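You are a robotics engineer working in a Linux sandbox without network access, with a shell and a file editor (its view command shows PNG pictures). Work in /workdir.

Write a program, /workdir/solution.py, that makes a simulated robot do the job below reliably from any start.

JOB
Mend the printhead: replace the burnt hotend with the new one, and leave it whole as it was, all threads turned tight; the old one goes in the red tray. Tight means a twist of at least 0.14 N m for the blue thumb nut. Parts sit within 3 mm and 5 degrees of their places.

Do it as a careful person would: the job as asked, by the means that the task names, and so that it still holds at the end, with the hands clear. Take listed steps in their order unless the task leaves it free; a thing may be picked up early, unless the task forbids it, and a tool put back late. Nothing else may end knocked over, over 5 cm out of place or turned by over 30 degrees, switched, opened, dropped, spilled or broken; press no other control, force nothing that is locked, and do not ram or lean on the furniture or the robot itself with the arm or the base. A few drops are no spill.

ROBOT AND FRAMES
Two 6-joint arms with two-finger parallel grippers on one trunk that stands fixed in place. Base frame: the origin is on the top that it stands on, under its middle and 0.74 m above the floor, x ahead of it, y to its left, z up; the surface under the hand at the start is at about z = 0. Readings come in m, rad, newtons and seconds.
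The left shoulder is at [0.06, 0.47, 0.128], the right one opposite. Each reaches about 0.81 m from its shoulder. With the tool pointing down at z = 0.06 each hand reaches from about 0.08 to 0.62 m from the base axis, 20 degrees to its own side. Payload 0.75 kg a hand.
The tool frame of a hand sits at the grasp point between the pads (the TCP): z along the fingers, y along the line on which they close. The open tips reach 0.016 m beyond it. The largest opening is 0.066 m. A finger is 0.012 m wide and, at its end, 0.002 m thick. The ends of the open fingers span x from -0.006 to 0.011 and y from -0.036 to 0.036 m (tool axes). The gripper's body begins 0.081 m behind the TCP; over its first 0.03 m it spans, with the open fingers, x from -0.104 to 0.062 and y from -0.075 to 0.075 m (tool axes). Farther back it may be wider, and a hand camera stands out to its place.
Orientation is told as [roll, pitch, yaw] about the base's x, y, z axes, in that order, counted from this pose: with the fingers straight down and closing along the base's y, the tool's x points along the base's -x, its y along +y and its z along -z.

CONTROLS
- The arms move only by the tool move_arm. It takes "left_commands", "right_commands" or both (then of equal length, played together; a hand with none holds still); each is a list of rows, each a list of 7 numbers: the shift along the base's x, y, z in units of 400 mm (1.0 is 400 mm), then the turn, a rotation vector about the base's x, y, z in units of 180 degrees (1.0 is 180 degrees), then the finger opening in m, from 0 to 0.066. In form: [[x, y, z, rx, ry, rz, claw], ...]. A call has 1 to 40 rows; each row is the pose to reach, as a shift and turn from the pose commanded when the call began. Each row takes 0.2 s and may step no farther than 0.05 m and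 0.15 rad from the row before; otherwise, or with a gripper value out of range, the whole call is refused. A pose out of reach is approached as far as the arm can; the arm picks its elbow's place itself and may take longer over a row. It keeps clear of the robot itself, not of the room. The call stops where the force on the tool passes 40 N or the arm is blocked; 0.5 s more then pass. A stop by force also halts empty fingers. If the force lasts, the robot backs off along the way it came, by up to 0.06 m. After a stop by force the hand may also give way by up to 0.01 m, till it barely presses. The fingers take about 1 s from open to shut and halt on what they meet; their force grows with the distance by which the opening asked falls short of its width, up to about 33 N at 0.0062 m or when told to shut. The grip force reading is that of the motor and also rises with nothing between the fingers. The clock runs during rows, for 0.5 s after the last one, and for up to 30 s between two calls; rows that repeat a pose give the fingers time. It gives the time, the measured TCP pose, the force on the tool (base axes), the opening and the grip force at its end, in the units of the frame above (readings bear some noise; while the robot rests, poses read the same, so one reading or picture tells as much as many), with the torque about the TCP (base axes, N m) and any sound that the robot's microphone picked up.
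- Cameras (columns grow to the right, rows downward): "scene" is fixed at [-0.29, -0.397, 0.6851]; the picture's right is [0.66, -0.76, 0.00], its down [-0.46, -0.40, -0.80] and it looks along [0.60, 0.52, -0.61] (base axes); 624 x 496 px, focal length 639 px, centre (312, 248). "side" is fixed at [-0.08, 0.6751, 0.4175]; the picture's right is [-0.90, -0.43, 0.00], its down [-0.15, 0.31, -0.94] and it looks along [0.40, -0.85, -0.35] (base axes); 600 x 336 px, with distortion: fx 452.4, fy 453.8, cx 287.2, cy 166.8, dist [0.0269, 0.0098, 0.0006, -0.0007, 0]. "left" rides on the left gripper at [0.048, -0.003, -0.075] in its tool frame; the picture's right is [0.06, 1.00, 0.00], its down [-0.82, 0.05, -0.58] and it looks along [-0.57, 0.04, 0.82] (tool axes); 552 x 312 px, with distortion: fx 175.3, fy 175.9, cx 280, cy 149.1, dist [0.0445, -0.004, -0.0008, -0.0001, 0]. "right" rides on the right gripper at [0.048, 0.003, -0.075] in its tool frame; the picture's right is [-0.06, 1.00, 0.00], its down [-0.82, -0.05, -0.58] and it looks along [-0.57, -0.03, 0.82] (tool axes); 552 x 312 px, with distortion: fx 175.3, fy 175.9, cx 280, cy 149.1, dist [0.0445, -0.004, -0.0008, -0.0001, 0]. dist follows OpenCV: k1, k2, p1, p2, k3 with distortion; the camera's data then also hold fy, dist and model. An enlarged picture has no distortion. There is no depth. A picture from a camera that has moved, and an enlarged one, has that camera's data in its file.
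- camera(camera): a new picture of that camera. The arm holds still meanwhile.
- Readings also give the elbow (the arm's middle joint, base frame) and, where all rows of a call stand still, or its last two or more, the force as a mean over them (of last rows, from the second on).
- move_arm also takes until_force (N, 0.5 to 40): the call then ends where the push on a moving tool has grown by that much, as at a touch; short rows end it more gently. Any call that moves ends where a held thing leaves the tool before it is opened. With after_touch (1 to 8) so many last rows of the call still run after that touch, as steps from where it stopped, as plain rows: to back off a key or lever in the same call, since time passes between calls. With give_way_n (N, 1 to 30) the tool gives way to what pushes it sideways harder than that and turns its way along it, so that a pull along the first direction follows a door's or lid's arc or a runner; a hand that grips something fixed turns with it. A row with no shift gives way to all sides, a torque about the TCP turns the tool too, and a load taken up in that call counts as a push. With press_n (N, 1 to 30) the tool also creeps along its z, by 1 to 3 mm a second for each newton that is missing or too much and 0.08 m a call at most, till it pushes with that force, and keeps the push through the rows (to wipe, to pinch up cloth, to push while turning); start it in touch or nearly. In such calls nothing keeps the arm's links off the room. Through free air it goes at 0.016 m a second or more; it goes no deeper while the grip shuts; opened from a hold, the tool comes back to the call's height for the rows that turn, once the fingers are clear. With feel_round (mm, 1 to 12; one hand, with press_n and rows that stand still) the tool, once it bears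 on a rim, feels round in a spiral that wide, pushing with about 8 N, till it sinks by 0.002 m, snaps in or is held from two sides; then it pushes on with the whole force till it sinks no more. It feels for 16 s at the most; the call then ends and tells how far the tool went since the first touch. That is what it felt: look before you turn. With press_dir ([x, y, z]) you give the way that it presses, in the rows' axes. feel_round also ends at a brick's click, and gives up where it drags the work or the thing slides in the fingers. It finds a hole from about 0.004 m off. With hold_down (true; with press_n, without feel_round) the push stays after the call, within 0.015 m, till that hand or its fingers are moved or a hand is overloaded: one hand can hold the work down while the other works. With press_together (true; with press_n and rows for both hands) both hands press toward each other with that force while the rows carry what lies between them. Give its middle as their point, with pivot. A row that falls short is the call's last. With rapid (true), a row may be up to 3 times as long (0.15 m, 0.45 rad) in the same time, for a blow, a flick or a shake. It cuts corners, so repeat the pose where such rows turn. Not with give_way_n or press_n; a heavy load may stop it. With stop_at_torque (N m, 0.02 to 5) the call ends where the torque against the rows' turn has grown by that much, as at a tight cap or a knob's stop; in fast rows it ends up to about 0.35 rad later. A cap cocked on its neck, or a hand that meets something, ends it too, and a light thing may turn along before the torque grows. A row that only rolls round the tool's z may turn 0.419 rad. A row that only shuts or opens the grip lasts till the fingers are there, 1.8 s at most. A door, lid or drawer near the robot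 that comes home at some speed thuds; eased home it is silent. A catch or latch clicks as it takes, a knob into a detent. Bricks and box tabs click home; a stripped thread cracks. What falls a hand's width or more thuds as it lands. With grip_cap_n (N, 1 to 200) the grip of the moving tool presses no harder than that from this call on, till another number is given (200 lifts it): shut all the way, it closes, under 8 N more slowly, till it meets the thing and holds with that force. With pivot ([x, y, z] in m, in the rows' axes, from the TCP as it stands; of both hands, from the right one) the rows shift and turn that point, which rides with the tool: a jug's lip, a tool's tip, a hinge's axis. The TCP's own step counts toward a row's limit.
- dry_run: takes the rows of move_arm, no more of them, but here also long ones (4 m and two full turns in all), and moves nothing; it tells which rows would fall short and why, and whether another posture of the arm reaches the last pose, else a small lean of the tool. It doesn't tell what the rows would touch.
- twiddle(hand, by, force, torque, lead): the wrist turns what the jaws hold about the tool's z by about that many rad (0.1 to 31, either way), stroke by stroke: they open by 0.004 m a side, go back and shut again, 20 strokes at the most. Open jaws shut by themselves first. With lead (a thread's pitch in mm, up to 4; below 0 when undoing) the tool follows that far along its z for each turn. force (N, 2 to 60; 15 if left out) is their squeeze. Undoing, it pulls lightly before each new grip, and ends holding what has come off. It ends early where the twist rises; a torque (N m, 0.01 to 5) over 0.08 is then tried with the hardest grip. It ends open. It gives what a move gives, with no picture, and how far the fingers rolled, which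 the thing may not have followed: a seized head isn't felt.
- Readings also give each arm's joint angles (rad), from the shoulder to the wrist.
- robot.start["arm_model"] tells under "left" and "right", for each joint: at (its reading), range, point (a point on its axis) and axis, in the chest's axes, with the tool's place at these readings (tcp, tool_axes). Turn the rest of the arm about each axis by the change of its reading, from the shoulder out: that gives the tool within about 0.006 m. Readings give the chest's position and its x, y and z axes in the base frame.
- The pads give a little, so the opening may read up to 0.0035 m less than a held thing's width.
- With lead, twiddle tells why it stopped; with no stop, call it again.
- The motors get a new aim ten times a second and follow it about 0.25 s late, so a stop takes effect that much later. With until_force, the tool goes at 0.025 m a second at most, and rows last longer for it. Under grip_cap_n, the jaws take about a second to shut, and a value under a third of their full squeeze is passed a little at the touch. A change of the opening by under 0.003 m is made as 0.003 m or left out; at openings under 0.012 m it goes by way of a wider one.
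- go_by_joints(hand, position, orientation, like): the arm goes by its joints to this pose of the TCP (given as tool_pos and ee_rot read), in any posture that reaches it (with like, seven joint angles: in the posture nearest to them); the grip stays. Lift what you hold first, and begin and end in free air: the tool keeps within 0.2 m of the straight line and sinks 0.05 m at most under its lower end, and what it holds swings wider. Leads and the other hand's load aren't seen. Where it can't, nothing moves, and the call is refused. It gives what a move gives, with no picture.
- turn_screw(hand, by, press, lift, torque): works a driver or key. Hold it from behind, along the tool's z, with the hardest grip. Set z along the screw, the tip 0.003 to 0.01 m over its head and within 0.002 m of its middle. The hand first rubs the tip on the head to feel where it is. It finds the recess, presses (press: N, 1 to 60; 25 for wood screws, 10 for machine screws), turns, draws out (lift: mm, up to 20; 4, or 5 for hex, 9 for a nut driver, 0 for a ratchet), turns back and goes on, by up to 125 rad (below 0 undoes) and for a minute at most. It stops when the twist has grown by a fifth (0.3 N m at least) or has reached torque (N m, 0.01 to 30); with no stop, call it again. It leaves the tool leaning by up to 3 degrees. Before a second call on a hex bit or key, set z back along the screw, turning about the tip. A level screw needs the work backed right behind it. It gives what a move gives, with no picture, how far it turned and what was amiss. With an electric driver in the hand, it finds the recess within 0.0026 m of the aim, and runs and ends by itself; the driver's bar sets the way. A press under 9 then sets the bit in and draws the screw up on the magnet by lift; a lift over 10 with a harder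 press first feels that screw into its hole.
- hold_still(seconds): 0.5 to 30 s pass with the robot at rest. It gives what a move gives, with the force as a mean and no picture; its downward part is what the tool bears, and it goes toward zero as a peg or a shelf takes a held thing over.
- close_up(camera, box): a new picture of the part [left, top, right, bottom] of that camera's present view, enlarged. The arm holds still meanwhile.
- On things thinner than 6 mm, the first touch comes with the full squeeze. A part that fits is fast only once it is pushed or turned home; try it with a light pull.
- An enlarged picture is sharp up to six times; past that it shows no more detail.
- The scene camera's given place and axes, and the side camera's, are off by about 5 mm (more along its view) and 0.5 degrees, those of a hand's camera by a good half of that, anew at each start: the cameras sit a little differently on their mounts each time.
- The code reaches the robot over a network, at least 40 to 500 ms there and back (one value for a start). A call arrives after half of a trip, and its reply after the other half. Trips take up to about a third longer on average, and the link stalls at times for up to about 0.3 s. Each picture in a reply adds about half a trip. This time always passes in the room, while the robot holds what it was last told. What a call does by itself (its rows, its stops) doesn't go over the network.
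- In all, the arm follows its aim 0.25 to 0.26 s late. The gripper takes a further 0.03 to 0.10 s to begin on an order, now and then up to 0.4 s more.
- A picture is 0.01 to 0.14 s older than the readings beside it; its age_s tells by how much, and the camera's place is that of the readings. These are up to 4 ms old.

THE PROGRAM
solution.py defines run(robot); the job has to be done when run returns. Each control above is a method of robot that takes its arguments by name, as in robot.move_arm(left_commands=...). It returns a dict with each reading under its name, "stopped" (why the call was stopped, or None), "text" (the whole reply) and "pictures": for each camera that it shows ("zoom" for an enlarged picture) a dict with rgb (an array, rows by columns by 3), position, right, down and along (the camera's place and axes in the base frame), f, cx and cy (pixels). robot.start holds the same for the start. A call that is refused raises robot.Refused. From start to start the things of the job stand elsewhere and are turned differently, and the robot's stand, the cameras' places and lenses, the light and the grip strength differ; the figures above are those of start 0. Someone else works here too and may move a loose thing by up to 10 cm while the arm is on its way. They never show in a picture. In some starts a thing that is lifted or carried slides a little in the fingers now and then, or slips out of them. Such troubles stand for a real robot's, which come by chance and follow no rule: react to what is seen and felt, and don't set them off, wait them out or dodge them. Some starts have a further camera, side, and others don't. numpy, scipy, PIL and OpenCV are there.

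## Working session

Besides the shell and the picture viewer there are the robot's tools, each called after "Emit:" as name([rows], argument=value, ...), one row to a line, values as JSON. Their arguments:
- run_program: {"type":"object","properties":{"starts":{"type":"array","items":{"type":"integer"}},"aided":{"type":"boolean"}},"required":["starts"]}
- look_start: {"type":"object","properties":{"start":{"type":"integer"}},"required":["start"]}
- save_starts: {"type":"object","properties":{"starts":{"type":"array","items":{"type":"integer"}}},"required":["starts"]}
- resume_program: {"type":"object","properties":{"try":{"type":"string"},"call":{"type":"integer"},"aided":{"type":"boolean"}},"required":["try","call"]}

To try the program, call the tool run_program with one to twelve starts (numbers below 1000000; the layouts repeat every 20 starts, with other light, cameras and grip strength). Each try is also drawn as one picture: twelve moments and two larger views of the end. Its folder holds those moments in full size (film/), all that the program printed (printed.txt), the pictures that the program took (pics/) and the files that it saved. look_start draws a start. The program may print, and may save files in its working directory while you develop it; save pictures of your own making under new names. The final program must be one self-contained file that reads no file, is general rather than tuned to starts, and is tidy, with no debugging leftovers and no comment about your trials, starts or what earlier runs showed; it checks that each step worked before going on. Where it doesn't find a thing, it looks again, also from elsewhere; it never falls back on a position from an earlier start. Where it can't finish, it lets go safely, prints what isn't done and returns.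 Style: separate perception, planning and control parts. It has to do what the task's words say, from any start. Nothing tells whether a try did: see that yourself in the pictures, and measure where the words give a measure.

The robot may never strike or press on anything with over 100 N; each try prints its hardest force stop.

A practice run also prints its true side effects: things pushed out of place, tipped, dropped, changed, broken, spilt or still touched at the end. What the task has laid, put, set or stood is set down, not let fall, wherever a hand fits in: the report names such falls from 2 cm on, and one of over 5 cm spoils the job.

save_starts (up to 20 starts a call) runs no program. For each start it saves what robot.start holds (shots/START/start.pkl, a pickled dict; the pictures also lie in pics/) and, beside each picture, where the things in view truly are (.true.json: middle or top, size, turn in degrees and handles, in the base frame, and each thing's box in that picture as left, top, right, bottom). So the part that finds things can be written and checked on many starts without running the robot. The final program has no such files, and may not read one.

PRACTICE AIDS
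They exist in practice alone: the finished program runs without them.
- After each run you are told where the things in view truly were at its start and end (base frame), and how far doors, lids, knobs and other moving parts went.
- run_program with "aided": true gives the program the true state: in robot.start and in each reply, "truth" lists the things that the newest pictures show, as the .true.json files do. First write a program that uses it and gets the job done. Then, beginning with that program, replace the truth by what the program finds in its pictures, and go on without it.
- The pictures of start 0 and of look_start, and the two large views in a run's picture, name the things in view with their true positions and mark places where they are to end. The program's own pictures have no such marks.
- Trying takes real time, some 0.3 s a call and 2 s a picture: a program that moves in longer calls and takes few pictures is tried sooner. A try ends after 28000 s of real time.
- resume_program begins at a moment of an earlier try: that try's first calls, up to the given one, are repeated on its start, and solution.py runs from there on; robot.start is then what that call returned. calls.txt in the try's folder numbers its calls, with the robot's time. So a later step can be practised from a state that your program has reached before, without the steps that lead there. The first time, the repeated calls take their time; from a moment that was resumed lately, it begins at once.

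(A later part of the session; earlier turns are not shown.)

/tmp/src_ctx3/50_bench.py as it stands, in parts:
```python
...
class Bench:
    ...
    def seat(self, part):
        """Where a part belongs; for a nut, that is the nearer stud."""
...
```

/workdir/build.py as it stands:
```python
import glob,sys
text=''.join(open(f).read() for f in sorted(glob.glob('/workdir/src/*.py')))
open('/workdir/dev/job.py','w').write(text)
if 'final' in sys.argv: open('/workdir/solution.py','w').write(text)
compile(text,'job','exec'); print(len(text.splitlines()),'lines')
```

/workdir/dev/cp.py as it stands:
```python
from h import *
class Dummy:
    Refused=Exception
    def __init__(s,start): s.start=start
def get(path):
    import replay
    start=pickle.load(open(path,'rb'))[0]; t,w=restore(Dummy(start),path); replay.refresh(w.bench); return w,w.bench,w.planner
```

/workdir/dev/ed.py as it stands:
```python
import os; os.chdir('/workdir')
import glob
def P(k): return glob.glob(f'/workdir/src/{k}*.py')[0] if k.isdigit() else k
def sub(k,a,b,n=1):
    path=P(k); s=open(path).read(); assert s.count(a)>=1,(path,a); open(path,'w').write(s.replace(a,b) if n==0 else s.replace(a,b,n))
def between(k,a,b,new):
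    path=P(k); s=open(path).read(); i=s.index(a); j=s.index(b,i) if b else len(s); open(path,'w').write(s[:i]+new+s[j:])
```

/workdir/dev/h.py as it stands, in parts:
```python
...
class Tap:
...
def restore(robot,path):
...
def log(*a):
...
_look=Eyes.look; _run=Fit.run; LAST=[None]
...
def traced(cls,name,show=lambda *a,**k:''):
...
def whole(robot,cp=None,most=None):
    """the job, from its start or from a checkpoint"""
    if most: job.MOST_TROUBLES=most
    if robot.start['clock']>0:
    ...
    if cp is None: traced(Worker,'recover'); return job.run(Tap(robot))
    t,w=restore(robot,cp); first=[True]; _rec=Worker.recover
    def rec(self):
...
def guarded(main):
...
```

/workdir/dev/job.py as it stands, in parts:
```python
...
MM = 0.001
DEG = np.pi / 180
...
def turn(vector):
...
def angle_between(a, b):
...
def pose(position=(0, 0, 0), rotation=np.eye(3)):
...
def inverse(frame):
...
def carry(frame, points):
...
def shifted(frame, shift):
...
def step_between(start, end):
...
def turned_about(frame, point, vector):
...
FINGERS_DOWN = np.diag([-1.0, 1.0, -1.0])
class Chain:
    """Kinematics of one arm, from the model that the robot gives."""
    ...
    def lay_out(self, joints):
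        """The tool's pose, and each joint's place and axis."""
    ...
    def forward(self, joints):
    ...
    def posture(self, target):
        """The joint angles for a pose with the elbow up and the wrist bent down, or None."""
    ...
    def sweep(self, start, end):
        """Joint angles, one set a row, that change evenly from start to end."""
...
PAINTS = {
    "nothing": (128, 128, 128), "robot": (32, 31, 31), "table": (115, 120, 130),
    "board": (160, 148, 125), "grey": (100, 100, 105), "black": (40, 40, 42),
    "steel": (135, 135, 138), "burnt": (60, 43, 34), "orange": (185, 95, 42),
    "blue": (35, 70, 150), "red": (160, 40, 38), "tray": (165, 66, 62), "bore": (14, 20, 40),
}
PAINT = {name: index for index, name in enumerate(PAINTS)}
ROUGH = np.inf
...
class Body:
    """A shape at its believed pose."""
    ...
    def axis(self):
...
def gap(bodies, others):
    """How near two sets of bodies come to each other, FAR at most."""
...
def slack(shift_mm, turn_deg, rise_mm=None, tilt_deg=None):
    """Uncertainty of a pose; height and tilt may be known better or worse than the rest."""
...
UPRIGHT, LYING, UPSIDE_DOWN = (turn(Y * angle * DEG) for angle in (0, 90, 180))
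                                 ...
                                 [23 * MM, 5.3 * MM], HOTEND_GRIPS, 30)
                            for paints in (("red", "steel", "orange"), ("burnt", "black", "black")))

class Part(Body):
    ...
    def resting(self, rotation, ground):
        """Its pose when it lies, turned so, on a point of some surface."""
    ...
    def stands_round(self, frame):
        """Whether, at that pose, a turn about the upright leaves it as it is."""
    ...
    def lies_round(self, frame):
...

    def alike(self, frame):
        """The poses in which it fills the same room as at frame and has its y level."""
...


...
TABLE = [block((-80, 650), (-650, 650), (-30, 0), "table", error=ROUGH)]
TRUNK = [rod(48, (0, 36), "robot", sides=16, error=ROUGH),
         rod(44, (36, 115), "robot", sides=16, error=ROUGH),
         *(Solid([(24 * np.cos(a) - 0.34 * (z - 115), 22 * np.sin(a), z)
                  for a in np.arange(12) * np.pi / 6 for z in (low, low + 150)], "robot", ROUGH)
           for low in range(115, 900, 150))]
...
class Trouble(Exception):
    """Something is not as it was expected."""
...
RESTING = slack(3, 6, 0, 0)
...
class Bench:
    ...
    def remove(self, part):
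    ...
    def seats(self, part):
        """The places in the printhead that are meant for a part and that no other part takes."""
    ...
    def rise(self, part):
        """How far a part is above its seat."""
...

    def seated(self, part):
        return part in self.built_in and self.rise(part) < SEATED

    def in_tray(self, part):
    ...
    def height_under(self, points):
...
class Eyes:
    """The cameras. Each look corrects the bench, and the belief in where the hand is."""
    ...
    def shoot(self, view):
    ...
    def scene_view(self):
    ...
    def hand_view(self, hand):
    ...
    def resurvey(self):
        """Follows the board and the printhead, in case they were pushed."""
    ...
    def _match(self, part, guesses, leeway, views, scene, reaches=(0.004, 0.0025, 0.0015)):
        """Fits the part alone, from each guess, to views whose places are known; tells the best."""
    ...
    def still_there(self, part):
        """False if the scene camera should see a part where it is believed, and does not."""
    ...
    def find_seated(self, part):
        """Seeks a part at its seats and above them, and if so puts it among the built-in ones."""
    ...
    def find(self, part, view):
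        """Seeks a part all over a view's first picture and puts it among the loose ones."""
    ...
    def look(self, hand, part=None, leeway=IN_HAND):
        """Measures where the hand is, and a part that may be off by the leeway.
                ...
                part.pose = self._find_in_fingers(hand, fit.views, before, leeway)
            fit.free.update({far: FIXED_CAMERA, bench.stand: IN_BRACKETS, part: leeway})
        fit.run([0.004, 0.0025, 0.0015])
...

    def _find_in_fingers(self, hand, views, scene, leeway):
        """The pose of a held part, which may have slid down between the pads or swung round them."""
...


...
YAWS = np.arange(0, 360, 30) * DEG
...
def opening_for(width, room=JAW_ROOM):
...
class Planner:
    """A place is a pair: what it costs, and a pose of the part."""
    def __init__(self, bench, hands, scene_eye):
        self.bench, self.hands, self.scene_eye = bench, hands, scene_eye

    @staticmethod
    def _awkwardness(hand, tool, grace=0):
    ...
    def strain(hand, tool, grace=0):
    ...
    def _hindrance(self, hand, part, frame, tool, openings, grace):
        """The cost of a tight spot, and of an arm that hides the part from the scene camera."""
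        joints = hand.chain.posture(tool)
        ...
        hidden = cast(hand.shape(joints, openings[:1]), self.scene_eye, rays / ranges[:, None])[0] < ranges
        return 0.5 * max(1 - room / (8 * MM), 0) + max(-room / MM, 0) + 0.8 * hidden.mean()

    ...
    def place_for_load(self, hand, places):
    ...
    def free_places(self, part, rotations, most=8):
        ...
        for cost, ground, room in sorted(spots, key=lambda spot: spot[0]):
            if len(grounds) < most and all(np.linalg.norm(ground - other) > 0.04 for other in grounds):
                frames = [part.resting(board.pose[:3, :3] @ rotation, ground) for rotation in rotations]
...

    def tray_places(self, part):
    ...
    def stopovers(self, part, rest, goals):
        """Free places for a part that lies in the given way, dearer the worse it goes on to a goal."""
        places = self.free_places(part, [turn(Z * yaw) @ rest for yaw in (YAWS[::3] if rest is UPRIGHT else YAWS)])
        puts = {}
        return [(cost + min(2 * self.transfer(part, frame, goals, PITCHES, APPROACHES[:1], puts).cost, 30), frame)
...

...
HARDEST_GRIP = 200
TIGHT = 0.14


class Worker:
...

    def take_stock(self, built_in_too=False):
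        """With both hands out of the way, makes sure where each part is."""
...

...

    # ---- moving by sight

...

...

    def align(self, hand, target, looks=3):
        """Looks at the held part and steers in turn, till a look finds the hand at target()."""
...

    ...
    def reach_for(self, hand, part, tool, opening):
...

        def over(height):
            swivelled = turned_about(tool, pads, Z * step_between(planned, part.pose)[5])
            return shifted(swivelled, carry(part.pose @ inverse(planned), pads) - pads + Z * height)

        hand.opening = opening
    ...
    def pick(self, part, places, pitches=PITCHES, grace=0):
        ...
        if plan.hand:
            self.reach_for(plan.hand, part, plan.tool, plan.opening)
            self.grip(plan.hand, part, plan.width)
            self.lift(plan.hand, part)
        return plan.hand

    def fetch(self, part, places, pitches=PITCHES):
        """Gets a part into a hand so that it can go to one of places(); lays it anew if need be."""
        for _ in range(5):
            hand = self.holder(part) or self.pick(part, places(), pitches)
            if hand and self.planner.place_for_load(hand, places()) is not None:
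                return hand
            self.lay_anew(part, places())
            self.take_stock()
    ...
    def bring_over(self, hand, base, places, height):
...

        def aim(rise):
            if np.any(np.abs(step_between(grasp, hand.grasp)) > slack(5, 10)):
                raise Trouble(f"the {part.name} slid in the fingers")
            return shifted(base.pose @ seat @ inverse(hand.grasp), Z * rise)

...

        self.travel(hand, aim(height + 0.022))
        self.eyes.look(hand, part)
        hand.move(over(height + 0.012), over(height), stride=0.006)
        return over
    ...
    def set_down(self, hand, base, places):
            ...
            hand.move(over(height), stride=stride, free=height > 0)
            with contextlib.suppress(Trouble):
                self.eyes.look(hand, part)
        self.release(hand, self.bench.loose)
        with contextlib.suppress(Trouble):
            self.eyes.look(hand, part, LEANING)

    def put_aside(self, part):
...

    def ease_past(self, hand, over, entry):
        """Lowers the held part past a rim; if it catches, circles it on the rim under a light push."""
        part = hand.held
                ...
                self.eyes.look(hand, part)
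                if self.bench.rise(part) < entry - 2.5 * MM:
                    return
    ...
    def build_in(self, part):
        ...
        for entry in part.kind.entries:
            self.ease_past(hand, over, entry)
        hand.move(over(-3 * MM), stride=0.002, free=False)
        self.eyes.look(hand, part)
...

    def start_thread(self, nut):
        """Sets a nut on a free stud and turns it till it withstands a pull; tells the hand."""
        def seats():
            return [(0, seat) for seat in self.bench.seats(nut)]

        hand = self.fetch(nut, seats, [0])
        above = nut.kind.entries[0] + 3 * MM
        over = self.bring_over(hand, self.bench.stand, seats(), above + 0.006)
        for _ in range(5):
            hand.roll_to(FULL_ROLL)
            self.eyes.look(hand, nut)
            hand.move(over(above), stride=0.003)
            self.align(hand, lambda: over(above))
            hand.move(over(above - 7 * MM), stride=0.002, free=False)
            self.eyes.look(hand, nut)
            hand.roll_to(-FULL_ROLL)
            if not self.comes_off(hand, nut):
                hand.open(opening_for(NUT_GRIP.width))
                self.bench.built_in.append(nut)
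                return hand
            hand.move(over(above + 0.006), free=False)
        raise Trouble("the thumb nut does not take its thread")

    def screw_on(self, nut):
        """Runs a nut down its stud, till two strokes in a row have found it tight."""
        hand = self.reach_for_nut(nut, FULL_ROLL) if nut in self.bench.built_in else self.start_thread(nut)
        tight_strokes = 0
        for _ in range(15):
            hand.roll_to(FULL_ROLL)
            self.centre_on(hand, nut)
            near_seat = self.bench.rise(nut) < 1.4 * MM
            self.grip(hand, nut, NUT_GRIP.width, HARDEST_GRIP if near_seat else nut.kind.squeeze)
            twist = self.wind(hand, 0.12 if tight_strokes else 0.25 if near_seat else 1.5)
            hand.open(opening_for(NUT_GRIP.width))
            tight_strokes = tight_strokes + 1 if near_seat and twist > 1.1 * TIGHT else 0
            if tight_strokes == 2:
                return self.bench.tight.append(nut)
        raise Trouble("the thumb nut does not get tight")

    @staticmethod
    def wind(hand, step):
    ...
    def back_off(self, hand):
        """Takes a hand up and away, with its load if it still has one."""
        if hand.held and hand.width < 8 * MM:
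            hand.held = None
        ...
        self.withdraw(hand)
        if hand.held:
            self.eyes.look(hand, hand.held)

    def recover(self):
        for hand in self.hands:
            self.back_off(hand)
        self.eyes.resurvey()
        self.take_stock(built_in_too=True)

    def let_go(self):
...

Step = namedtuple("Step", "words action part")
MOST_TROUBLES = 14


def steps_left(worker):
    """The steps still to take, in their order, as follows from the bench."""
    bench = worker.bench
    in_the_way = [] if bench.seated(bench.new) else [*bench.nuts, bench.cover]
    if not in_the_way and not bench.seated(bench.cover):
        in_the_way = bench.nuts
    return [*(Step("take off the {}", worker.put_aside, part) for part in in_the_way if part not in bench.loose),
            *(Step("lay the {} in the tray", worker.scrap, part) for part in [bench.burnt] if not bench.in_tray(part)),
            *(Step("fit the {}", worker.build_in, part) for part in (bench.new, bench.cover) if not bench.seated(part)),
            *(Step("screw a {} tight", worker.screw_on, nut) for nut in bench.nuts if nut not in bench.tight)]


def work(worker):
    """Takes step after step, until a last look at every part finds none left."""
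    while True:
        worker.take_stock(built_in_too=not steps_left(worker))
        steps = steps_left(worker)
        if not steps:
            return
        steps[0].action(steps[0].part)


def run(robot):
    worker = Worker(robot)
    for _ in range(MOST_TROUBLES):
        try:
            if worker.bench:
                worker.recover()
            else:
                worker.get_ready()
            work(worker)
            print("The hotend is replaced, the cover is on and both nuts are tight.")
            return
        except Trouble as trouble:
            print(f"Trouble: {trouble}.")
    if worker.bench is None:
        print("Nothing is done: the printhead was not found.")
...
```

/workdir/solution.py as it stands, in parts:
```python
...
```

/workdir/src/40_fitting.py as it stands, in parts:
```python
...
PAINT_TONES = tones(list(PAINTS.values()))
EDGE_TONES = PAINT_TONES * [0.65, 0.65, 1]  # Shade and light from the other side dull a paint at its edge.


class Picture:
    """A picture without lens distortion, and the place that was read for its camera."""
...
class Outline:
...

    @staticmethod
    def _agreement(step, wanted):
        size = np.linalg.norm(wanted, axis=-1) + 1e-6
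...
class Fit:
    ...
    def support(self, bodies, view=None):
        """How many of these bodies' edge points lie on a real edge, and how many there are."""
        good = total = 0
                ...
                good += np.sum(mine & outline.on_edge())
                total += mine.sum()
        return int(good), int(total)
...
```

```bash
cd /workdir; cat > dev/e3.py <<'EOF'
from ed import *
sub('20','''    "blue": (35, 70, 150), "red": (160, 40, 38), "tray": (165, 66, 62), "bore": (14, 20, 40),
''','''    "blue": (35, 70, 150), "red": (160, 40, 38), "tray": (165, 66, 62), "bore": (14, 20, 40),
    "soot": (42, 39, 39),
''')
sub('30','("burnt", "black", "black")','("burnt", "soot", "soot")')
sub('40','''at its edge.

''','''at its edge.
EDGE_YIELD = np.array([0.6 if name in ("burnt", "soot") else 1 for name in PAINTS])  # These mirror what is near.

''')
sub('40','total += mine.sum()','total += EDGE_YIELD[outline.paint[mine]].sum()')
sub('40','and how many there are."""','and how many of them should."""')
sub('30','''    def alike(self, frame):''','''    def end_for_end(self):
        """The pose in which it would look most as it does now, though the other way round."""
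        bulk = max(self.solids, key=lambda solid: solid.radius).middle * self.lies_round(self.pose)
        return turned_about(self.pose, carry(self.pose, bulk), self.alike(self.pose)[0][:3, 1] * np.pi)

    def alike(self, frame):''')
sub('50','''            fit.free.update({far''','''            elif part in bench.loose:
                part.pose = self._right_way_round(part, fit.views, before)
            fit.free.update({far''')
sub('50','''    def _find_in_fingers(''','''    def _right_way_round(self, part, views, scene):
        kept, turned = (self._match(part, [guess], RESTING, views, scene) for guess in (part.pose, part.end_for_end()))
        return turned.pose if turned.merit > kept.merit + 5 else part.pose

    def _find_in_fingers(''')
EOF
cd dev; python3 e3.py; cd ..; python3 build.py; cd dev; export OMP_NUM_THREADS=1 OPENBLAS_NUM_THREADS=1; cat > t29.py <<'EOF'
from replay import *
import glob,re
from multiprocessing import Pool
def one(p):
    e,hand,part,leeway=load(p)
    if part not in e.bench.loose: return
    res=[]
    def f(self,part,views,scene):
        k,t=(self._match(part,[g],RESTING,views,scene) for g in (part.pose,part.end_for_end())); res.append(round(k.merit-t.merit)); return part.pose
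    Eyes._right_way_round=f
    try: h._look(e,hand,part,leeway)
    except Exception as x: pass
    return (part.name,res[0],p[8:]) if res else None
if __name__=='__main__':
    with Pool(2) as P: R=[r for r in P.map(one,sorted(glob.glob('../runs/028_*/looks/*.pkl')),8) if r]
    for n in sorted({r[0] for r in R}):
        v=sorted(r[1:] for r in R if r[0]==n); print(n,len(v),v[:3],[x[0] for x in v[3::4]])
EOF
python3 t29.py; python3 t26.py | grep -v 028
```

```text
1902 lines
burnt hotend 6 [(0, '028_start13/looks/0287.pkl'), (18, '028_start12/looks/0296.pkl'), (21, '028_start7/looks/0292.pkl')] [43]
fan cover 12 [(125, '028_start1/looks/0260.pkl'), (134, '028_start1/looks/0429.pkl'), (138, '028_start19/looks/0419.pkl')] [141, 247, 285]
new hotend 24 [(-31, '028_start13/looks/0374.pkl'), (37, '028_start1/looks/0319.pkl'), (39, '028_start19/looks/0340.pkl')] [41, 53, 55, 59, 62, 70]
thumb nut 33 [(-1, '028_start19/looks/0554.pkl'), (3, '028_start19/looks/0583.pkl'), (7, '028_start19/looks/0558.pkl')] [12, 18, 23, 28, 36, 39, 47, 58]
(74, 67) [ 220.  -129.7   26.9]
(58, 73) [ 274.4 -180.8   26.9]
(72, 93) [ 224.4 -178.2   26.9]
```

```bash
cd /workdir/dev; cat t13.py | head -40; cat > t30.py <<'EOF'
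"""planner test: t30.py first last [rand]"""
from t13 import *
import t13
from multiprocessing import Pool
def move(w,part,pl,pitches=PITCHES,grace=0):
    P,b=w.planner,w.bench; T=P.transfer(part,part.pose,pl,pitches,grace=grace)
    if T.hand is None: return None
    H=T.hand; H.joints=H.parking.copy(); H.width=T.opening
    P.route(H,shifted(T.tool,Z*.045)); H.joints=H.chain.posture(T.tool); H.take(part); b.remove(part); H.width=T.width
    fr=P.place_for_load(H,pl)
    if fr is None: raise Trouble('nostance')
    c=fr@inverse(H.grasp); P.route(H,shifted(c,Z*.03)); H.joints=H.parking.copy(); H.held=None; part.pose=fr; b.loose.append(part)
    POSES.append((H.side,T.tool)); POSES.append((H.side,c))
    return f'{H.side[0]}{T.cost:.1f}'
POSES=[]
def one(k):
    t13.YAW0=-90; w=bench(k%20); b,P=w.bench,w.planner; out=[]; rng=np.random.default_rng(k); t0=time.time(); POSES.clear()
    try:
        def jog(part):
            home=part.position
            for _ in range(200):
                g=home+turn(Z*rng.uniform(0,7))@X*rng.uniform(.03,.1); b.remove(part); g[2]=b.height_under(g[None])[0]
                fr=part.resting(turn(Z*rng.uniform(0,7))@LYING,g); o=[x for x in b.bodies if x not in (b.board,b.table)]+[Body('f',[*BOARD[1:],*BOARD_EDGES],b.board.pose)]
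                if g[2]<.013 and g[0]>.03 and gap([part.at(fr)],o)>.004: part.pose=fr; break
            b.loose.append(part)
        if k>=20: jog(b.new)
        out.append('N@'+str((carry(inverse(b.stand.pose),b.new.position)/MM).round().astype(int)[:2].tolist())+f' y{np.degrees(np.arctan2(*b.new.axis[1::-1])):.0f}')
        for nut in b.nuts: r=move(w,nut,P.free_places(nut,[UPRIGHT]),[0]); out+=['NUT FAIL'] if r is None else []
        out.append('C:'+str(move(w,b.cover,P.free_places(b.cover,[UPRIGHT,turn(Z*90*DEG)]))))
        out.append('B:'+str(move(w,b.burnt,P.tray_places(b.burnt))))
        goal=[(0,s) for s in b.seats(b.new)]
        for _ in range(4):
            r=move(w,b.new,goal)
            if r: break
            pl=P.stopovers(b.new,LYING,goal); s=move(w,b.new,pl) or move(w,b.new,pl,grace=1); out.append(f'S:{s}')
            if not s: break
        out.append(f'N:{r}')
        b.remove(b.new); b.built_in.append(b.new)
        r=move(w,b.cover,[(0,s) for s in b.seats(b.cover)]); b.remove(b.cover); b.built_in.append(b.cover); out+=['COVER BACK FAIL']*(r is None)
        for nut in b.nuts: r=move(w,nut,[(0,s) for s in b.seats(nut)],[0]); b.remove(nut); b.built_in.append(nut); out+=['NUT BACK FAIL']*(r is None)
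    except Trouble as e: out.append('FAIL '+str(e))
    return f"{k} {' '.join(out)} {time.time()-t0:.0f}s",list(POSES)
if __name__=='__main__':
    allp=[]
    with Pool(2) as Q:
        for r,p in Q.imap(one,range(int(sys.argv[1]),int(sys.argv[2]))): print(r,flush=True); allp+=p
    pickle.dump(allp,open(f'/tmp/poses_{sys.argv[1]}.pkl','wb'))
EOF
export OMP_NUM_THREADS=1 OPENBLAS_NUM_THREADS=1; timeout 570 python3 t30.py 0 50
```

```text
from off import *
# planner check on all 20 layouts from the truth
def bench(n):
    r,w=worker(1); T=json.load(open(f'/workdir/shots/{n}/pics/000_scene.true.json'))['things']
    for c in ('side','left','right'):
        try: T+=json.load(open(f'/workdir/shots/{n}/pics/000_{c}.true.json'))['things']
        except Exception: pass
    d={t['name']:t for t in T}
    b=w.bench=w.eyes.bench=Bench(pose([*d['printhead']['centre'][:2],0.012]))
    tray=[t for k,t in d.items() if 'tray' in k][0]
    b.tray.pose=pose([*tray['centre'][:2],0.012]); h=d['new hotend']
    b.new.pose=pose(h['centre'],turn(Z*(h['yaw']+YAW0)*DEG)@LYING); b.loose=[b.tray,b.new]
    cam=pickle.load(open(f'/workdir/shots/{n}/start.pkl','rb'))['pictures']['scene']['position']
    w.planner=Planner(b,w.hands,np.array(cam)); return w
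YAW0=0
if __name__=='__main__':
  for n in (1,2,3,6,13,19):
    r,w=worker(n); b=w.bench=w.eyes.survey(); v=w.eyes.shoot(w.eyes.scene_view())
    ok=[w.eyes.find(p,v) for p in (b.tray,b.new)]
    t=[t for t in r.start['truth'] if t['name']=='new hotend'][0]
    print(n,ok,b.new.position/MM,np.degrees(np.arctan2(*b.new.axis[1::-1])).round(),t['centre'],t['yaw'])
0 N@[-84, 113] y81 C:l2.7 B:r5.4 N:l5.4 30s
1 N@[-13, -114] y29 C:l3.5 B:r5.1 S:r18.3 N:r7.2 60s
2 N@[-28, -93] y-73 C:l2.2 B:r6.1 N:r6.7 36s
3 N@[-55, 177] y31 C:l4.0 B:r5.1 S:l15.9 N:l5.8 47s
4 N@[-65, 106] y-97 C:l3.8 B:r4.9 S:l14.3 N:l5.6 42s
5 N@[-14, 127] y-136 C:l3.2 B:r5.7 S:l16.1 N:l5.3 52s
6 N@[-45, 197] y172 C:l5.9 B:r5.4 S:l13.1 N:l5.0 45s
7 N@[-16, -116] y140 C:l2.3 B:r5.3 S:r17.1 N:r6.7 51s
8 N@[-78, 187] y5 C:l3.4 B:r4.9 S:l15.2 N:l6.0 49s
9 N@[-89, 110] y32 C:l2.6 B:r5.8 N:l5.1 36s
10 N@[-61, 153] y142 C:l3.6 B:r4.9 N:l8.5 31s
11 N@[-159, 8] y-1 C:l2.7 B:r5.2 N:l5.8 31s
12 N@[-137, 173] y-6 C:l2.4 B:r5.5 N:l7.8 30s
13 N@[-207, 211] y-100 C:l2.4 B:r6.0 S:l37.3 S:l34.6 S:l34.8 S:l34.6 N:None 89s
14 N@[-57, 186] y50 C:l5.3 B:r4.9 S:l16.6 N:l5.6 49s
15 N@[-20, -99] y103 C:l2.3 B:r5.3 S:r33.2 N:l8.0 49s
16 N@[-68, 151] y-107 C:l3.9 B:r4.9 S:l16.0 N:l5.8 45s
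17 N@[-7, 189] y-12 C:l4.9 B:r5.2 N:l5.8 26s
18 N@[-24, 129] y-134 C:l5.2 B:r4.9 S:l15.2 N:l5.7 41s
19 N@[-131, 47] y-54 C:l3.5 B:r5.2 S:l43.8 S:l36.7 S:l36.7 S:l36.7 N:None 85s
20 N@[-135, 84] y29 C:l2.5 B:r5.4 N:l7.2 24s
21 N@[-50, -107] y24 C:l3.5 B:r5.1 S:r34.3 S:r18.6 N:r7.2 75s
22 N@[56, -121] y21 C:l2.2 B:r6.1 S:r17.5 N:r6.8 52s
23 N@[-44, 103] y52 C:l4.2 B:r5.1 N:l5.9 30s
```

```bash
cd /workdir/dev; cat > t31.py <<'EOF'
from t30 import *
def mp(n):
    t13.YAW0=-90; w=bench(n); b,P=w.bench,w.planner
    for p in (*b.nuts,b.cover,b.burnt,b.new): b.remove(p)
    goal=[(0,s) for s in b.seats(b.new)]; puts={}; out=[f'{n} stand {b.stand.position[:2]}']
    np.set_printoptions(precision=3)
    for x in (90,45,0,-50,-140):
        row=''
        for y in (270,200,150,105,0,-105,-135,-280):
            g=b.stand.position+np.array([x,y,-12*(x<-95)])*MM; cs=[]
            for yaw in YAWS:
                fr=b.new.resting(turn(Z*yaw)@LYING,g)
                if gap([b.new.at(fr)],[b.stand,b.tray,Body('f',BOARD[1:],b.board.pose)])>.008: cs.append((P.transfer(b.new,fr,goal,PITCHES,APPROACHES[:1],puts).cost,yaw/DEG))
            ok=[c for c in cs if c[0]<99]; row+=f' {min(ok)[0]:4.1f}@{min(ok)[1]:3.0f}x{len(ok)}' if ok else '     ---   ' if cs else '           '
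        out.append(f'{x:4d}'+row)
    return '\n'.join(out)
if __name__=='__main__':
    with Pool(2) as Q:
        for r in Q.imap(mp,(13,19,1,7)): print(r,flush=True)
    import cProfile,pstats
    t13.YAW0=-90; w=bench(19); b,P=w.bench,w.planner
    for p in (*b.nuts,b.cover,b.burnt): b.remove(p)
    cProfile.run("P.stopovers(b.new,LYING,[(0,s) for s in b.seats(b.new)])",'/tmp/p'); pstats.Stats('/tmp/p').sort_stats('cumtime').print_stats(14)
EOF
export OMP_NUM_THREADS=1 OPENBLAS_NUM_THREADS=1; timeout 570 python3 t31.py | cut -c1-130 | grep -v '^$'
```

```text
13 stand [0.2 0. ]
  90  5.3@120x4  5.5@180x5  5.6@180x4  5.9@150x1     ---     6.9@210x1  7.0@150x2  6.4@240x5
  45  4.8@ 90x6  4.9@ 90x6  5.0@ 90x3  6.0@150x1             7.4@210x1                      
   0  4.9@ 90x3                        5.0@ 60x4             6.4@  0x1                      
 -50  4.8@ 60x2                        5.2@ 60x1                ---                         
-140  5.2@ 30x2  5.3@ 60x1  5.3@ 30x3  5.4@  0x2     ---     6.0@  0x2  6.4@ 30x2  5.9@330x1
19 stand [0.2 0.1]
  90  5.7@240x4  5.7@240x5  5.7@210x3  7.4@120x1     ---     5.7@210x1  5.8@210x2  5.7@240x5
  45  5.6@270x6  5.7@240x6  5.8@ 90x3  6.5@150x1                ---                         
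   0  6.2@ 90x2                        5.7@  0x4                ---                         
 -50  5.9@ 30x2                        5.8@ 60x1                ---                         
-140     ---        ---     5.7@ 30x3  5.6@  0x2     ---     5.7@300x2  5.7@300x2  5.2@330x2
1 stand [0.285 0.07 ]
  90  5.7@120x5  5.8@240x4  6.1@210x3  6.8@120x1     ---     5.6@210x1  5.7@210x2  5.6@240x4
  45  5.4@ 90x6  5.5@ 90x6  5.5@ 90x2     ---                5.6@210x1                      
   0  5.4@ 90x3                        5.5@ 30x6                ---                         
 -50  5.4@ 60x3                        5.6@ 60x1                ---                         
-140  5.7@  0x2  5.6@ 60x1  5.5@ 30x4  5.4@  0x3  7.2@ 90x1  5.2@300x2  5.2@300x3  5.0@300x3
7 stand [0.235 0.07 ]
  90  5.5@240x4  5.6@240x5  5.9@210x3  7.0@120x1     ---     5.9@210x1  5.9@210x2  5.7@240x5
  45  5.2@ 90x6  5.2@ 90x6  5.3@ 90x3  6.4@150x1                ---                         
   0  5.3@ 90x2                        5.4@ 60x4                ---                         
 -50  5.1@ 30x2                        5.6@ 60x1                ---                         
-140     ---        ---     5.5@ 30x3  5.4@  0x2     ---     5.8@300x2  5.8@300x2  5.1@330x2
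Sat Dec 26 08:17:38 2026    /tmp/p
         10035909 function calls (10013700 primitive calls) in 11.666 seconds
   Ordered by: cumulative time
   List reduced from 206 to 14 due to restriction <14>
   ncalls  tottime  percall  cumtime  percall filename:lineno(function)
        1    0.000    0.000   11.700   11.700 {built-in method builtins.exec}
        1    0.000    0.000   11.700   11.700 <string>:1(<module>)
        1    0.001    0.001   11.700   11.700 /workdir/dev/job.py:1268(stopovers)
       19    0.024    0.001    7.831    0.412 /workdir/dev/job.py:1212(transfer)
     1081    0.017    0.000    7.318    0.007 /workdir/dev/job.py:1186(stance)
39199/17000    0.053    0.000    5.167    0.000 {built-in method builtins.min}
    32040    0.252    0.000    4.432    0.000 /workdir/dev/job.py:296(distance)
     2016    0.039    0.000    4.394    0.002 /workdir/dev/job.py:302(gap)
    27556    0.023    0.000    4.249    0.000 /workdir/dev/job.py:306(<genexpr>)
     2491    0.032    0.000    4.212    0.002 /workdir/dev/job.py:122(posture)
     2019    0.160    0.000    4.127    0.002 /workdir/dev/job.py:137(solve)
        1    0.021    0.021    3.868    3.868 /workdir/dev/job.py:1240(free_places)
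     1574    0.026    0.000    3.637    0.002 /workdir/dev/job.py:1150(strain)
      376    0.004    0.000    3.561    0.009 /workdir/dev/job.py:1175(_hindrance)
```

```bash
cd /workdir; cat > dev/e4.py <<'EOF'
from ed import *
sub('60','np.linalg.norm(ground - other) > 0.04','np.linalg.norm(ground - other) > 0.06')
sub('60','''        places = self.free_places(part, [turn(Z * yaw) @ rest for yaw in (YAWS[::3] if rest is UPRIGHT else YAWS)])
''','''        yaws = YAWS[:1] if part.stands_round(pose(rotation=rest)) else YAWS[:12 // part.kind.spins or 12]
        places = self.free_places(part, [turn(Z * yaw) @ rest for yaw in yaws], most=16)
''')
sub('60','''        self.bench, self.hands, self.scene_eye = bench, hands, scene_eye
''','''        self.bench, self.hands, self.scene_eye = bench, hands, scene_eye
        self.failed = []
''')
sub('60','''"""The cost of a tight spot, and of an arm that hides the part from the scene camera."""''','''"""The cost of a tight spot, of an arm that hides the part, and of a pose that has failed before."""''')
sub('60','''        return 0.5 * max(1 - room / (8 * MM), 0) + max(-room / MM, 0) + 0.8 * hidden.mean()''','''        failures = sum(np.all(np.abs(step_between(tool, other)) < slack(15, 12)) for other in self.failed)
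        return 0.5 * max(1 - room / (8 * MM), 0) + max(-room / MM, 0) + 0.8 * hidden.mean() + 2 * failures''')
sub('80','''        def over(height):
            swivelled''','''        def over(height):
            if angle_between(planned[:3, 2], part.axis) > 30 * DEG:
                raise Trouble(f"the {part.name} does not lie as it seemed to")
            swivelled''')
sub('80','''            self.reach_for(plan.hand, part, plan.tool, plan.opening)
            self.grip(plan.hand, part, plan.width)
            self.lift(plan.hand, part)
''','''            try:
                self.reach_for(plan.hand, part, plan.tool, plan.opening)
                self.grip(plan.hand, part, plan.width)
                self.lift(plan.hand, part)
            except Trouble:
                self.planner.failed.append(plan.tool)
                raise
''')
EOF
cd dev; python3 e4.py; cd ..; python3 build.py; cd dev; export OMP_NUM_THREADS=1 OPENBLAS_NUM_THREADS=1; cp job.py /tmp/job_t30.py; nohup python3 t30.py 13 61 > /tmp/t30.txt 2>&1 &
sleep 5; cd /workdir/dev; cat > t32.py <<'EOF'
from t27 import *
for f in sorted(glob.glob('../runs/02[78]_*/log.txt')):
    R=rows(f); mode=''; s=''
    for a in R:
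        if a['name'].startswith('=='):
            if s: print(f[8:-8],s)
            mode=a['name']; s=''
        elif 'screw_on' in mode and 'at' in a and 95<a['at'][2]<104.5 and abs(a['at'][0])<8:
            off=np.hypot(a['at'][0],abs(a['at'][1])-38)
            s+=f" {'H' if a['w']<21 else ''}{a['at'][2]-96.5:.1f}"+(f"/{off:.1f}" if a['w']<21 else '')
    if s: print(f[8:-8],s)
EOF
python3 t32.py
```

```text
1911 lines
027_start0  H7.6/1.8 H5.8/0.3 H4.9/0.4 H4.9/0.3 4.8 4.0 3.1 2.2 1.2 0.3 -0.1
027_start2  H7.5/1.5 H5.4/0.5 H5.0/0.0 H5.0/0.3 5.2 4.5 3.7 2.8 1.9 1.1 0.3
027_start2  H5.6/0.4 H5.3/0.5 H6.0/0.4 5.4 4.4 3.4 2.4 1.5 0.6 0.4
027_start6  H5.9/0.2 H4.9/0.2 H4.9/0.3 5.2 4.2 3.3 2.5 1.5 0.5 0.2
027_start6  H7.1/0.4 H5.9/0.6 H5.9/0.6 6.0 5.0 4.3 3.3 2.5 1.4 0.8
028_start1  H5.9/0.2 H3.9/0.7 H5.3/0.1 H5.7/3.3
028_start1  H5.7/0.2 H4.6/0.4 H3.6/0.9
028_start1  4.9 5.0 5.3 4.5 3.8 2.9 2.0 1.0 0.6
028_start1  H5.3/0.4 H7.4/0.6 H5.8/0.4 H5.5/0.8 H5.4/0.5 5.5 4.9 4.0 3.2 2.3 1.4 0.9
028_start19  H7.6/1.0 H6.7/1.7 H7.3/6.0 5.7
028_start19  H4.2/1.2 H5.4/0.6 H3.6/1.4 4.4 4.5 4.0 3.2 2.4 1.6 1.2 1.1
028_start19  H5.5/0.3 H5.5/0.5 H4.9/0.2 5.4 4.8 4.1 3.3 2.4 1.5
028_start19  0.8 1.2 1.0 1.1
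028_start7  H5.8/0.3 H4.9/0.3 H4.9/0.3 5.0 4.0 3.0 2.0 1.2 0.3 -0.1
028_start7  H6.8/2.0 H6.5/4.8 H6.8/1.6 H6.4/4.8 H5.9/0.4 H4.8/0.2 H5.0/0.2 5.0 4.0 3.0 2.1 1.2 0.3 -0.1
```

```bash
cd /workdir; cat > dev/e5.py <<'EOF'
from ed import *
sub('50','''    def seated(self, part):''','''    def off_centre(self, part):
        """How far a part is beside the axis of its nearest seat."""
        return min(np.linalg.norm((part.position - seat[:3, 3])[:2]) for seat in self.seats(part))

    def seated(self, part):''')
between('80','    def take_stock','    # ---- moving by sight','''    def knows(self, part):
        return part in self.bench.bodies or self.holder(part) is not None

    def take_stock(self, built_in_too=False):
        """With both hands out of the way, makes sure where each part is."""
        bench = self.bench
        for hand in self.hands:
            self.withdraw(hand)
        for part in bench.loose + bench.built_in * built_in_too:
            if not self.eyes.still_there(part):
                bench.remove(part)
        for part in bench.parts:
            if not (self.knows(part) or self.seek(part) or part is bench.burnt):
                raise Trouble(f"the {part.name} is not in sight")

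    def seek(self, part):
        """Looks for a lost part with the scene camera, then from above with each hand's."""
        if part.kind.seats and self.eyes.find_seated(part):
            return True
        for _ in range(2):
            if self.eyes.find(part, self.eyes.shoot(self.eyes.scene_view())):
                return True
            for hand in self.hands:
                self.park(hand)
        for hand in self.hands:
            for lookout in self.planner.lookouts(hand):
                if not self.knows(part):
                    self.travel(hand, lookout)
                    self.glance(hand)
                    self.eyes.find(part, self.eyes.shoot(self.eyes.hand_view(hand)))
            self.park(hand)
        return self.knows(part)

''')
sub('80','''    def align(self''','''    def glance(self, hand, *part_and_leeway):
        """A look that the work can do without; tells whether all showed as expected."""
        try:
            self.eyes.look(hand, *part_and_leeway)
        except Trouble:
            return False
        return True

    def align(self''')
sub('80','''        for _ in range(5):
            hand = self.holder(part) or self.pick(part, places(), pitches)
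''','''        for _ in range(5):
            if not self.knows(part):
                raise Trouble(f"the {part.name} is not in sight")
            hand = self.holder(part) or self.pick(part, places(), pitches)
''')
sub('80','''        self.travel(hand, aim(height + 0.022))
        self.eyes.look(hand, part)
''','''        self.travel(hand, aim(height + 0.022))
        self.glance(hand, part)
''')
sub('80','''        def aim(rise):
''','''        def aim(rise):
            if hand.width < EMPTY:
                raise Trouble(f"the {part.name} slipped out")
''')
sub('80','''            with contextlib.suppress(Trouble):
                self.eyes.look(hand, part)
        self.release(hand, self.bench.loose)
        with contextlib.suppress(Trouble):
            self.eyes.look(hand, part, LEANING)
''','''            self.glance(hand, part)
        self.release(hand, self.bench.loose)
        self.glance(hand, part, LEANING)
''')
sub('80','TIGHT = 0.14\n','TIGHT = 0.14\nEMPTY = 8 * MM\n')
sub('80','hand.width < 8 * MM','hand.width < EMPTY')
sub('80','''    def ease_past(self, hand, over, entry):
        """Lowers the held part past a rim; if it catches, circles it on the rim under a light push."""''','''    def ease_past(self, hand, over, entry, passed):
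        """Lowers the held part past a rim; till passed(), circles it on the rim under a light push."""''')
sub('80','if self.bench.rise(part) < entry - 2.5 * MM:','if passed():')
sub('80','self.ease_past(hand, over, entry)\n','self.ease_past(hand, over, entry, lambda: self.bench.rise(part) < entry - 2.5 * MM)\n')
between('80','    def start_thread','    @staticmethod\n    def wind','''    def start_thread(self, nut):
        """Sets a nut on a free stud and gives it a first turn under a light push; tells the hand."""
        def seats():
            return [(0, seat) for seat in self.bench.seats(nut)]

        def on_stud(play):
            return self.bench.off_centre(nut) < play and self.bench.rise(nut) < entry + 0.3 * MM

        hand, entry = self.fetch(nut, seats, [0]), nut.kind.entries[0]
        over = self.bring_over(hand, self.bench.stand, seats(), entry + 0.009)
        for _ in range(4):
            hand.roll_to(FULL_ROLL)
            self.eyes.look(hand, nut)
            self.ease_past(hand, over, entry, lambda: on_stud(1 * MM))
            hand.roll_to(-FULL_ROLL)
            self.eyes.look(hand, nut)
            if on_stud(1.6 * MM):
                hand.open(opening_for(NUT_GRIP.width))
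                self.bench.built_in.append(nut)
                return hand
            hand.move(shifted(hand.tool, Z * 0.012), free=False)
        raise Trouble("the thumb nut does not stay on its stud")

    def screw_on(self, nut):
        """Runs a nut down its stud, till two strokes in a row have found it tight."""
        hand = self.reach_for_nut(nut, FULL_ROLL) if nut in self.bench.built_in else self.start_thread(nut)
        tight_strokes = 0
        for stroke in range(15):
            hand.roll_to(FULL_ROLL)
            self.centre_on(hand, nut)
            near_seat = self.bench.rise(nut) < 2.2 * MM
            self.grip(hand, nut, NUT_GRIP.width, HARDEST_GRIP if near_seat else nut.kind.squeeze)
            if stroke >= 3 and self.bench.rise(nut) > 5.3 * MM and self.comes_off(hand, nut):
                self.lift(hand, nut)
                raise Trouble("the thumb nut did not take its thread")
            twist = self.wind(hand, 0.12 if tight_strokes else 0.25 if near_seat else 1.5)
            hand.open(opening_for(NUT_GRIP.width))
            tight_strokes = tight_strokes + 1 if near_seat and twist > 1.1 * TIGHT else 0
            if tight_strokes == 2:
                return self.bench.tight.append(nut)
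        raise Trouble("the thumb nut does not get tight")

''')
sub('80','''        if hand.held:
            self.eyes.look(hand, hand.held)

''','''        if hand.held and not self.glance(hand, hand.held):
            self.lay_anew(hand.held, [])

''')
sub('80','with its load if it still has one."""','with its load; one that can\'t be made out is laid down."""')
between('90','Step = named',None,'''Step = namedtuple("Step", "words action part")
MOST_STEPS = 32


def steps_left(worker):
    """The steps still to take, in their order, as follows from the bench."""
    bench = worker.bench
    in_the_way = [] if bench.seated(bench.new) else [*bench.nuts, bench.cover]
    if not in_the_way and not bench.seated(bench.cover):
        in_the_way = bench.nuts
    steps = [*(Step("take off the {}", worker.put_aside, part) for part in in_the_way if part not in bench.loose),
             *(Step("lay the {} in the tray", worker.scrap, part) for part in [bench.burnt] if not bench.in_tray(part)),
             *(Step("fit the {}", worker.build_in, part) for part in (bench.new, bench.cover) if not bench.seated(part)),
             *(Step("screw a {} tight", worker.screw_on, nut) for nut in bench.nuts if nut not in bench.tight)]
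    return sorted(steps, key=lambda step: not worker.knows(step.part))


def work(worker):
    """Takes step after step; tells whether a last look at every part found none left."""
    troubled = False
    for _ in range(MOST_STEPS):
        try:
            if worker.bench is None:
                worker.get_ready()
            elif troubled:
                worker.recover()
            worker.take_stock(built_in_too=troubled or not steps_left(worker))
            steps, troubled = steps_left(worker), False
            if not steps:
                return True
            steps[0].action(steps[0].part)
        except Trouble as trouble:
            print(f"Trouble: {trouble}.")
            troubled = True
    return False


def run(robot):
    worker = Worker(robot)
    if work(worker):
        print("The hotend is replaced, the cover is on and both nuts are tight.")
    elif worker.bench is None:
        print("Nothing is done: the printhead was not found.")
    else:
        worker.let_go()
        print("Not done:", "; ".join(step.words.format(step.part.name) for step in steps_left(worker)) or "the last check")
''')
sub('80','''        self.eyes.resurvey()
        self.take_stock(built_in_too=True)
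''','''        self.eyes.resurvey()
''')
EOF
cd dev; python3 e5.py; cat /tmp/t30.txt
```

```text
13 N@[-207, 211] y-100 C:l2.4 B:r6.0 S:l37.2 S:l15.4 N:l5.4 72s
14 N@[-57, 186] y50 C:l4.0 B:r4.9 S:l16.7 N:l6.0 50s
```

```bash
cd /workdir; cat > dev/e6.py <<'EOF'
from ed import *
sub('80','''                if not self.knows(part):
                    self.travel(hand, lookout)''','''                if not (hand.held or self.knows(part)):
                    self.travel(hand, lookout)''')
sub('dev/h.py','if most: job.MOST_TROUBLES=most','if most: job.MOST_STEPS=most')
between('dev/h.py',"    t,w=restore(robot,cp); first","    b=w.bench","    t,w=restore(robot,cp); traced(Worker,'recover'); job.Worker=lambda r:w; w.planner.failed=getattr(w.planner,'failed',[]); w.bench.table.solids,w.bench.table.pose=TABLE,pose()\n")
EOF
cd dev; python3 e6.py; cd ..; python3 build.py; cd dev; cat > t33.py <<'EOF'
from cp import *
from t24 import last
w,b,P=get(last('028_start13')); H=w.hands[0]
import glob
def g(H,q):
    f,gr,fo,up,ped=H.shape(np.array(q)[Chain.MOVING],(0.04,)); pts=H.chain.lay_out(np.array(q)[Chain.MOVING])[1]
    return np.round([gap([f,gr],[up]),gap([f,gr,fo],[ped]),gap([f,gr,fo,up],[b.trunk]),np.linalg.norm(pts[4]-pts[1]),q[3]/1000],4)*1000
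print(H.chain.limits.round(2).tolist())
print(g(H,[1.22, -0.517, 0.0, 2.777, 0.735, 0.74, 1.578]),g(H,[1.197, -0.557, 0.0, 2.765, 0.695, 0.801, 1.607]))
Q=[]
for f in glob.glob('../runs/02[4-8]_*/log.pkl'):
    for x in pickle.load(open(f,'rb')):
        for s in ('left','right'):
            if x[1]=='move_arm' and s+'_commands' in x[2]:
                Q.append((x[3][s+'_joint angles'],s,f[8:-8],x[0]))
                for k,v in x[3].items():
                    if 'reach' in k: print(f[8:-8],x[0],v,x[3][s+'_joint angles'])
for key,n in ((lambda q:-q[0][3],'elbow'),(lambda q:-q[0][0],'yaw'),(lambda q:q[0][1],'sh')):
    print(n); 
    for q in sorted(Q,key=key)[:12:3]: print(' ',q)
EOF
python3 t33.py; cat /tmp/t30.txt
```

```text
1934 lines
[[-3.05, 1.33], [-1.82, 1.22], [0.03, 3.11], [-3.05, 3.05], [-1.83, 2.2], [-3.05, 3.05]]
[ 30.   20.6  30.  167.7   2.8] [ 30.   21.   30.  171.2   2.8]
028_start13 375 row 4 (row 4: the arm would meet the robot's body; short by 0.009 m and 0.0 rad) [1.22, -0.517, 0.0, 2.777, 0.735, 0.74, 1.578]
elbow
  ([1.22, -0.517, 0.0, 2.777, 0.735, 0.74, 1.578], 'left', '028_start13', 375)
  ([0.407, -0.105, 0.0, 2.728, 1.497, 0.723, 0.785], 'right', '028_start3', 285)
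  ([0.414, -0.244, 0.0, 2.691, 1.314, 0.763, 1.028], 'right', '028_start3', 279)
  ([0.901, -0.328, 0.0, 2.627, -0.026, 0.887, -0.175], 'left', '026_start11', 137)
yaw
  ([1.279, 0.356, 0.0, 1.801, 0.579, 1.271, -2.175], 'left', '027_start11', 326)
  ([1.279, 0.346, 0.0, 1.833, 0.279, 1.325, -2.44], 'left', '028_start19', 319)
  ([1.274, 0.442, 0.0, 1.817, 0.611, 1.178, -2.25], 'left', '027_start11', 335)
  ([1.274, 0.281, 0.0, 1.777, 0.255, 1.422, -2.395], 'left', '028_start19', 307)
sh
  ([0.182, -0.73, 0.0, 2.267, 0.606, 1.414, 1.646], 'right', '028_start12', 337)
  ([0.168, -0.684, 0.0, 2.208, 0.586, 1.499, 1.719], 'left', '028_start12', 320)
  ([0.143, -0.66, 0.0, 2.194, 0.595, 1.51, 1.742], 'left', '028_start7', 317)
  ([0.421, -0.649, 0.0, 2.066, -0.045, 1.719, 0.403], 'left', '028_start19', 341)
13 N@[-207, 211] y-100 C:l2.4 B:r6.0 S:l37.2 S:l15.4 N:l5.4 72s
14 N@[-57, 186] y50 C:l4.0 B:r4.9 S:l16.7 N:l6.0 50s
15 N@[-20, -99] y103 C:l2.3 B:r5.3 S:r33.1 S:l18.2 N:l6.2 79s
16 N@[-68, 151] y-107 C:r3.9 B:r4.9 S:l14.9 N:l5.6 51s
```

```bash
cd /workdir; cat > solution.py <<'EOF'
import sys; sys.path.insert(0,'/workdir/dev')
from h import *
def main(robot):
    t=Tap(robot); w=Worker(t); rng=np.random.default_rng(0); out=[]
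    for H in w.hands: H.jump(H.chain.forward(H.parking))
    trunk=Body('t',TRUNK,pose())
    while len(out)<260:
        H=w.hands[len(out)%2]
        p=X*rng.uniform(-.02,.2)+H.outward*rng.uniform(.03,.36)+Z*rng.uniform(.008,.04)
        R=turn(turn(Z*rng.uniform(0,7))@X*rng.uniform(0,60)*DEG)@turn(Z*rng.uniform(0,7))@FINGERS_DOWN
        T=pose(p,R)
        if Planner.strain(H,T,1)==np.inf: continue
        q=H.chain.posture(T); f,gr,fo,up,ped=H.shape(q,(0.04,)); pts=H.chain.lay_out(q)[1]
        gaps=[gap([f,gr,fo],[ped]),gap([f,gr,fo],[trunk]),gap([f,gr],[up])]
        if min(gaps[:2])<0.004: continue
        start=H.chain.forward(H.aim); path=H.chain.sweep(H.aim,H.chain.posture(shifted(T,Z*.12)))
        tools=[H.chain.forward(a) for a in path[len(path)//6::max(len(path)//6,1)]]+[shifted(T,Z*.12),shifted(T,Z*.06),T]
        rows=[[*map(float,s[:3]/.4),*map(float,s[3:]/np.pi),0.04] for s in (step_between(start,x) for x in tools)]
        try: r=t.dry_run(**{H.side+'_commands':rows})['text']
        except Exception as e: r='EXC '+str(e)
        out.append((H.side,T,q,gaps,np.linalg.norm(pts[4]-pts[1]),len(rows),r))
    pickle.dump(out,open('dry.pkl','wb'))
run=guarded(main)
EOF
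echo ok
```

```text
ok
```

Emit:
run_program(starts=[13], aided=true)

```text
start 13: the program ran to its end; ended at 89 s after 262 calls; force stops 0; side effects: none; picture: runs/029_start13/film.png
truly, at the start (base frame, m): new hotend middle [0.028, 0.231, 0.011], turned -10.0 degrees; orange fan cover middle [0.235, 0.02, 0.087], turned -90.0 degrees; blue thumb nut middle [0.235, 0.058, 0.108], turned -90.0 degrees; blue thumb nut middle [0.235, -0.018, 0.108], turned -90.0 degrees; burnt hotend middle [0.235, 0.02, 0.074], turned -90.0 degrees; head scrap top [0.22, -0.185, 0.016], turned -90.0 degrees; printhead middle [0.235, 0.02, 0.06], turned -90.0 degrees; leaflet middle [0.53, 0.011, 0.133], turned -95.0 degrees; red tray middle [0.22, -0.185, 0.024], turned -90.0 degrees; printhead kit board middle [0.25, 0.02, 0.019], turned -90.0 degrees; blue cloth middle [0.264, 0.465, 0.023], its own corners [[0.187, 0.489, 0.001], [0.194, 0.376, 0.007], [0.341, 0.499, 0.001], [0.248, 0.526, 0.018]], 21% lying open
truly, at the end (base frame, m): new hotend middle [0.028, 0.231, 0.011], turned -10.0 degrees; orange fan cover middle [0.235, 0.02, 0.087], turned -90.0 degrees; blue thumb nut middle [0.235, 0.058, 0.108], turned -90.0 degrees; blue thumb nut middle [0.235, -0.018, 0.108], turned -90.0 degrees; burnt hotend middle [0.235, 0.02, 0.074], turned -90.0 degrees; head scrap top [0.22, -0.185, 0.016], turned -90.0 degrees; blue cloth middle [0.264, 0.465, 0.023], its own corners [[0.187, 0.489, 0.001], [0.194, 0.376, 0.007], [0.341, 0.499, 0.001], [0.248, 0.526, 0.018]], 21% lying open; red tray middle [0.22, -0.185, 0.024], turned -90.0 degrees; printhead middle [0.235, 0.02, 0.06], turned -90.0 degrees
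```

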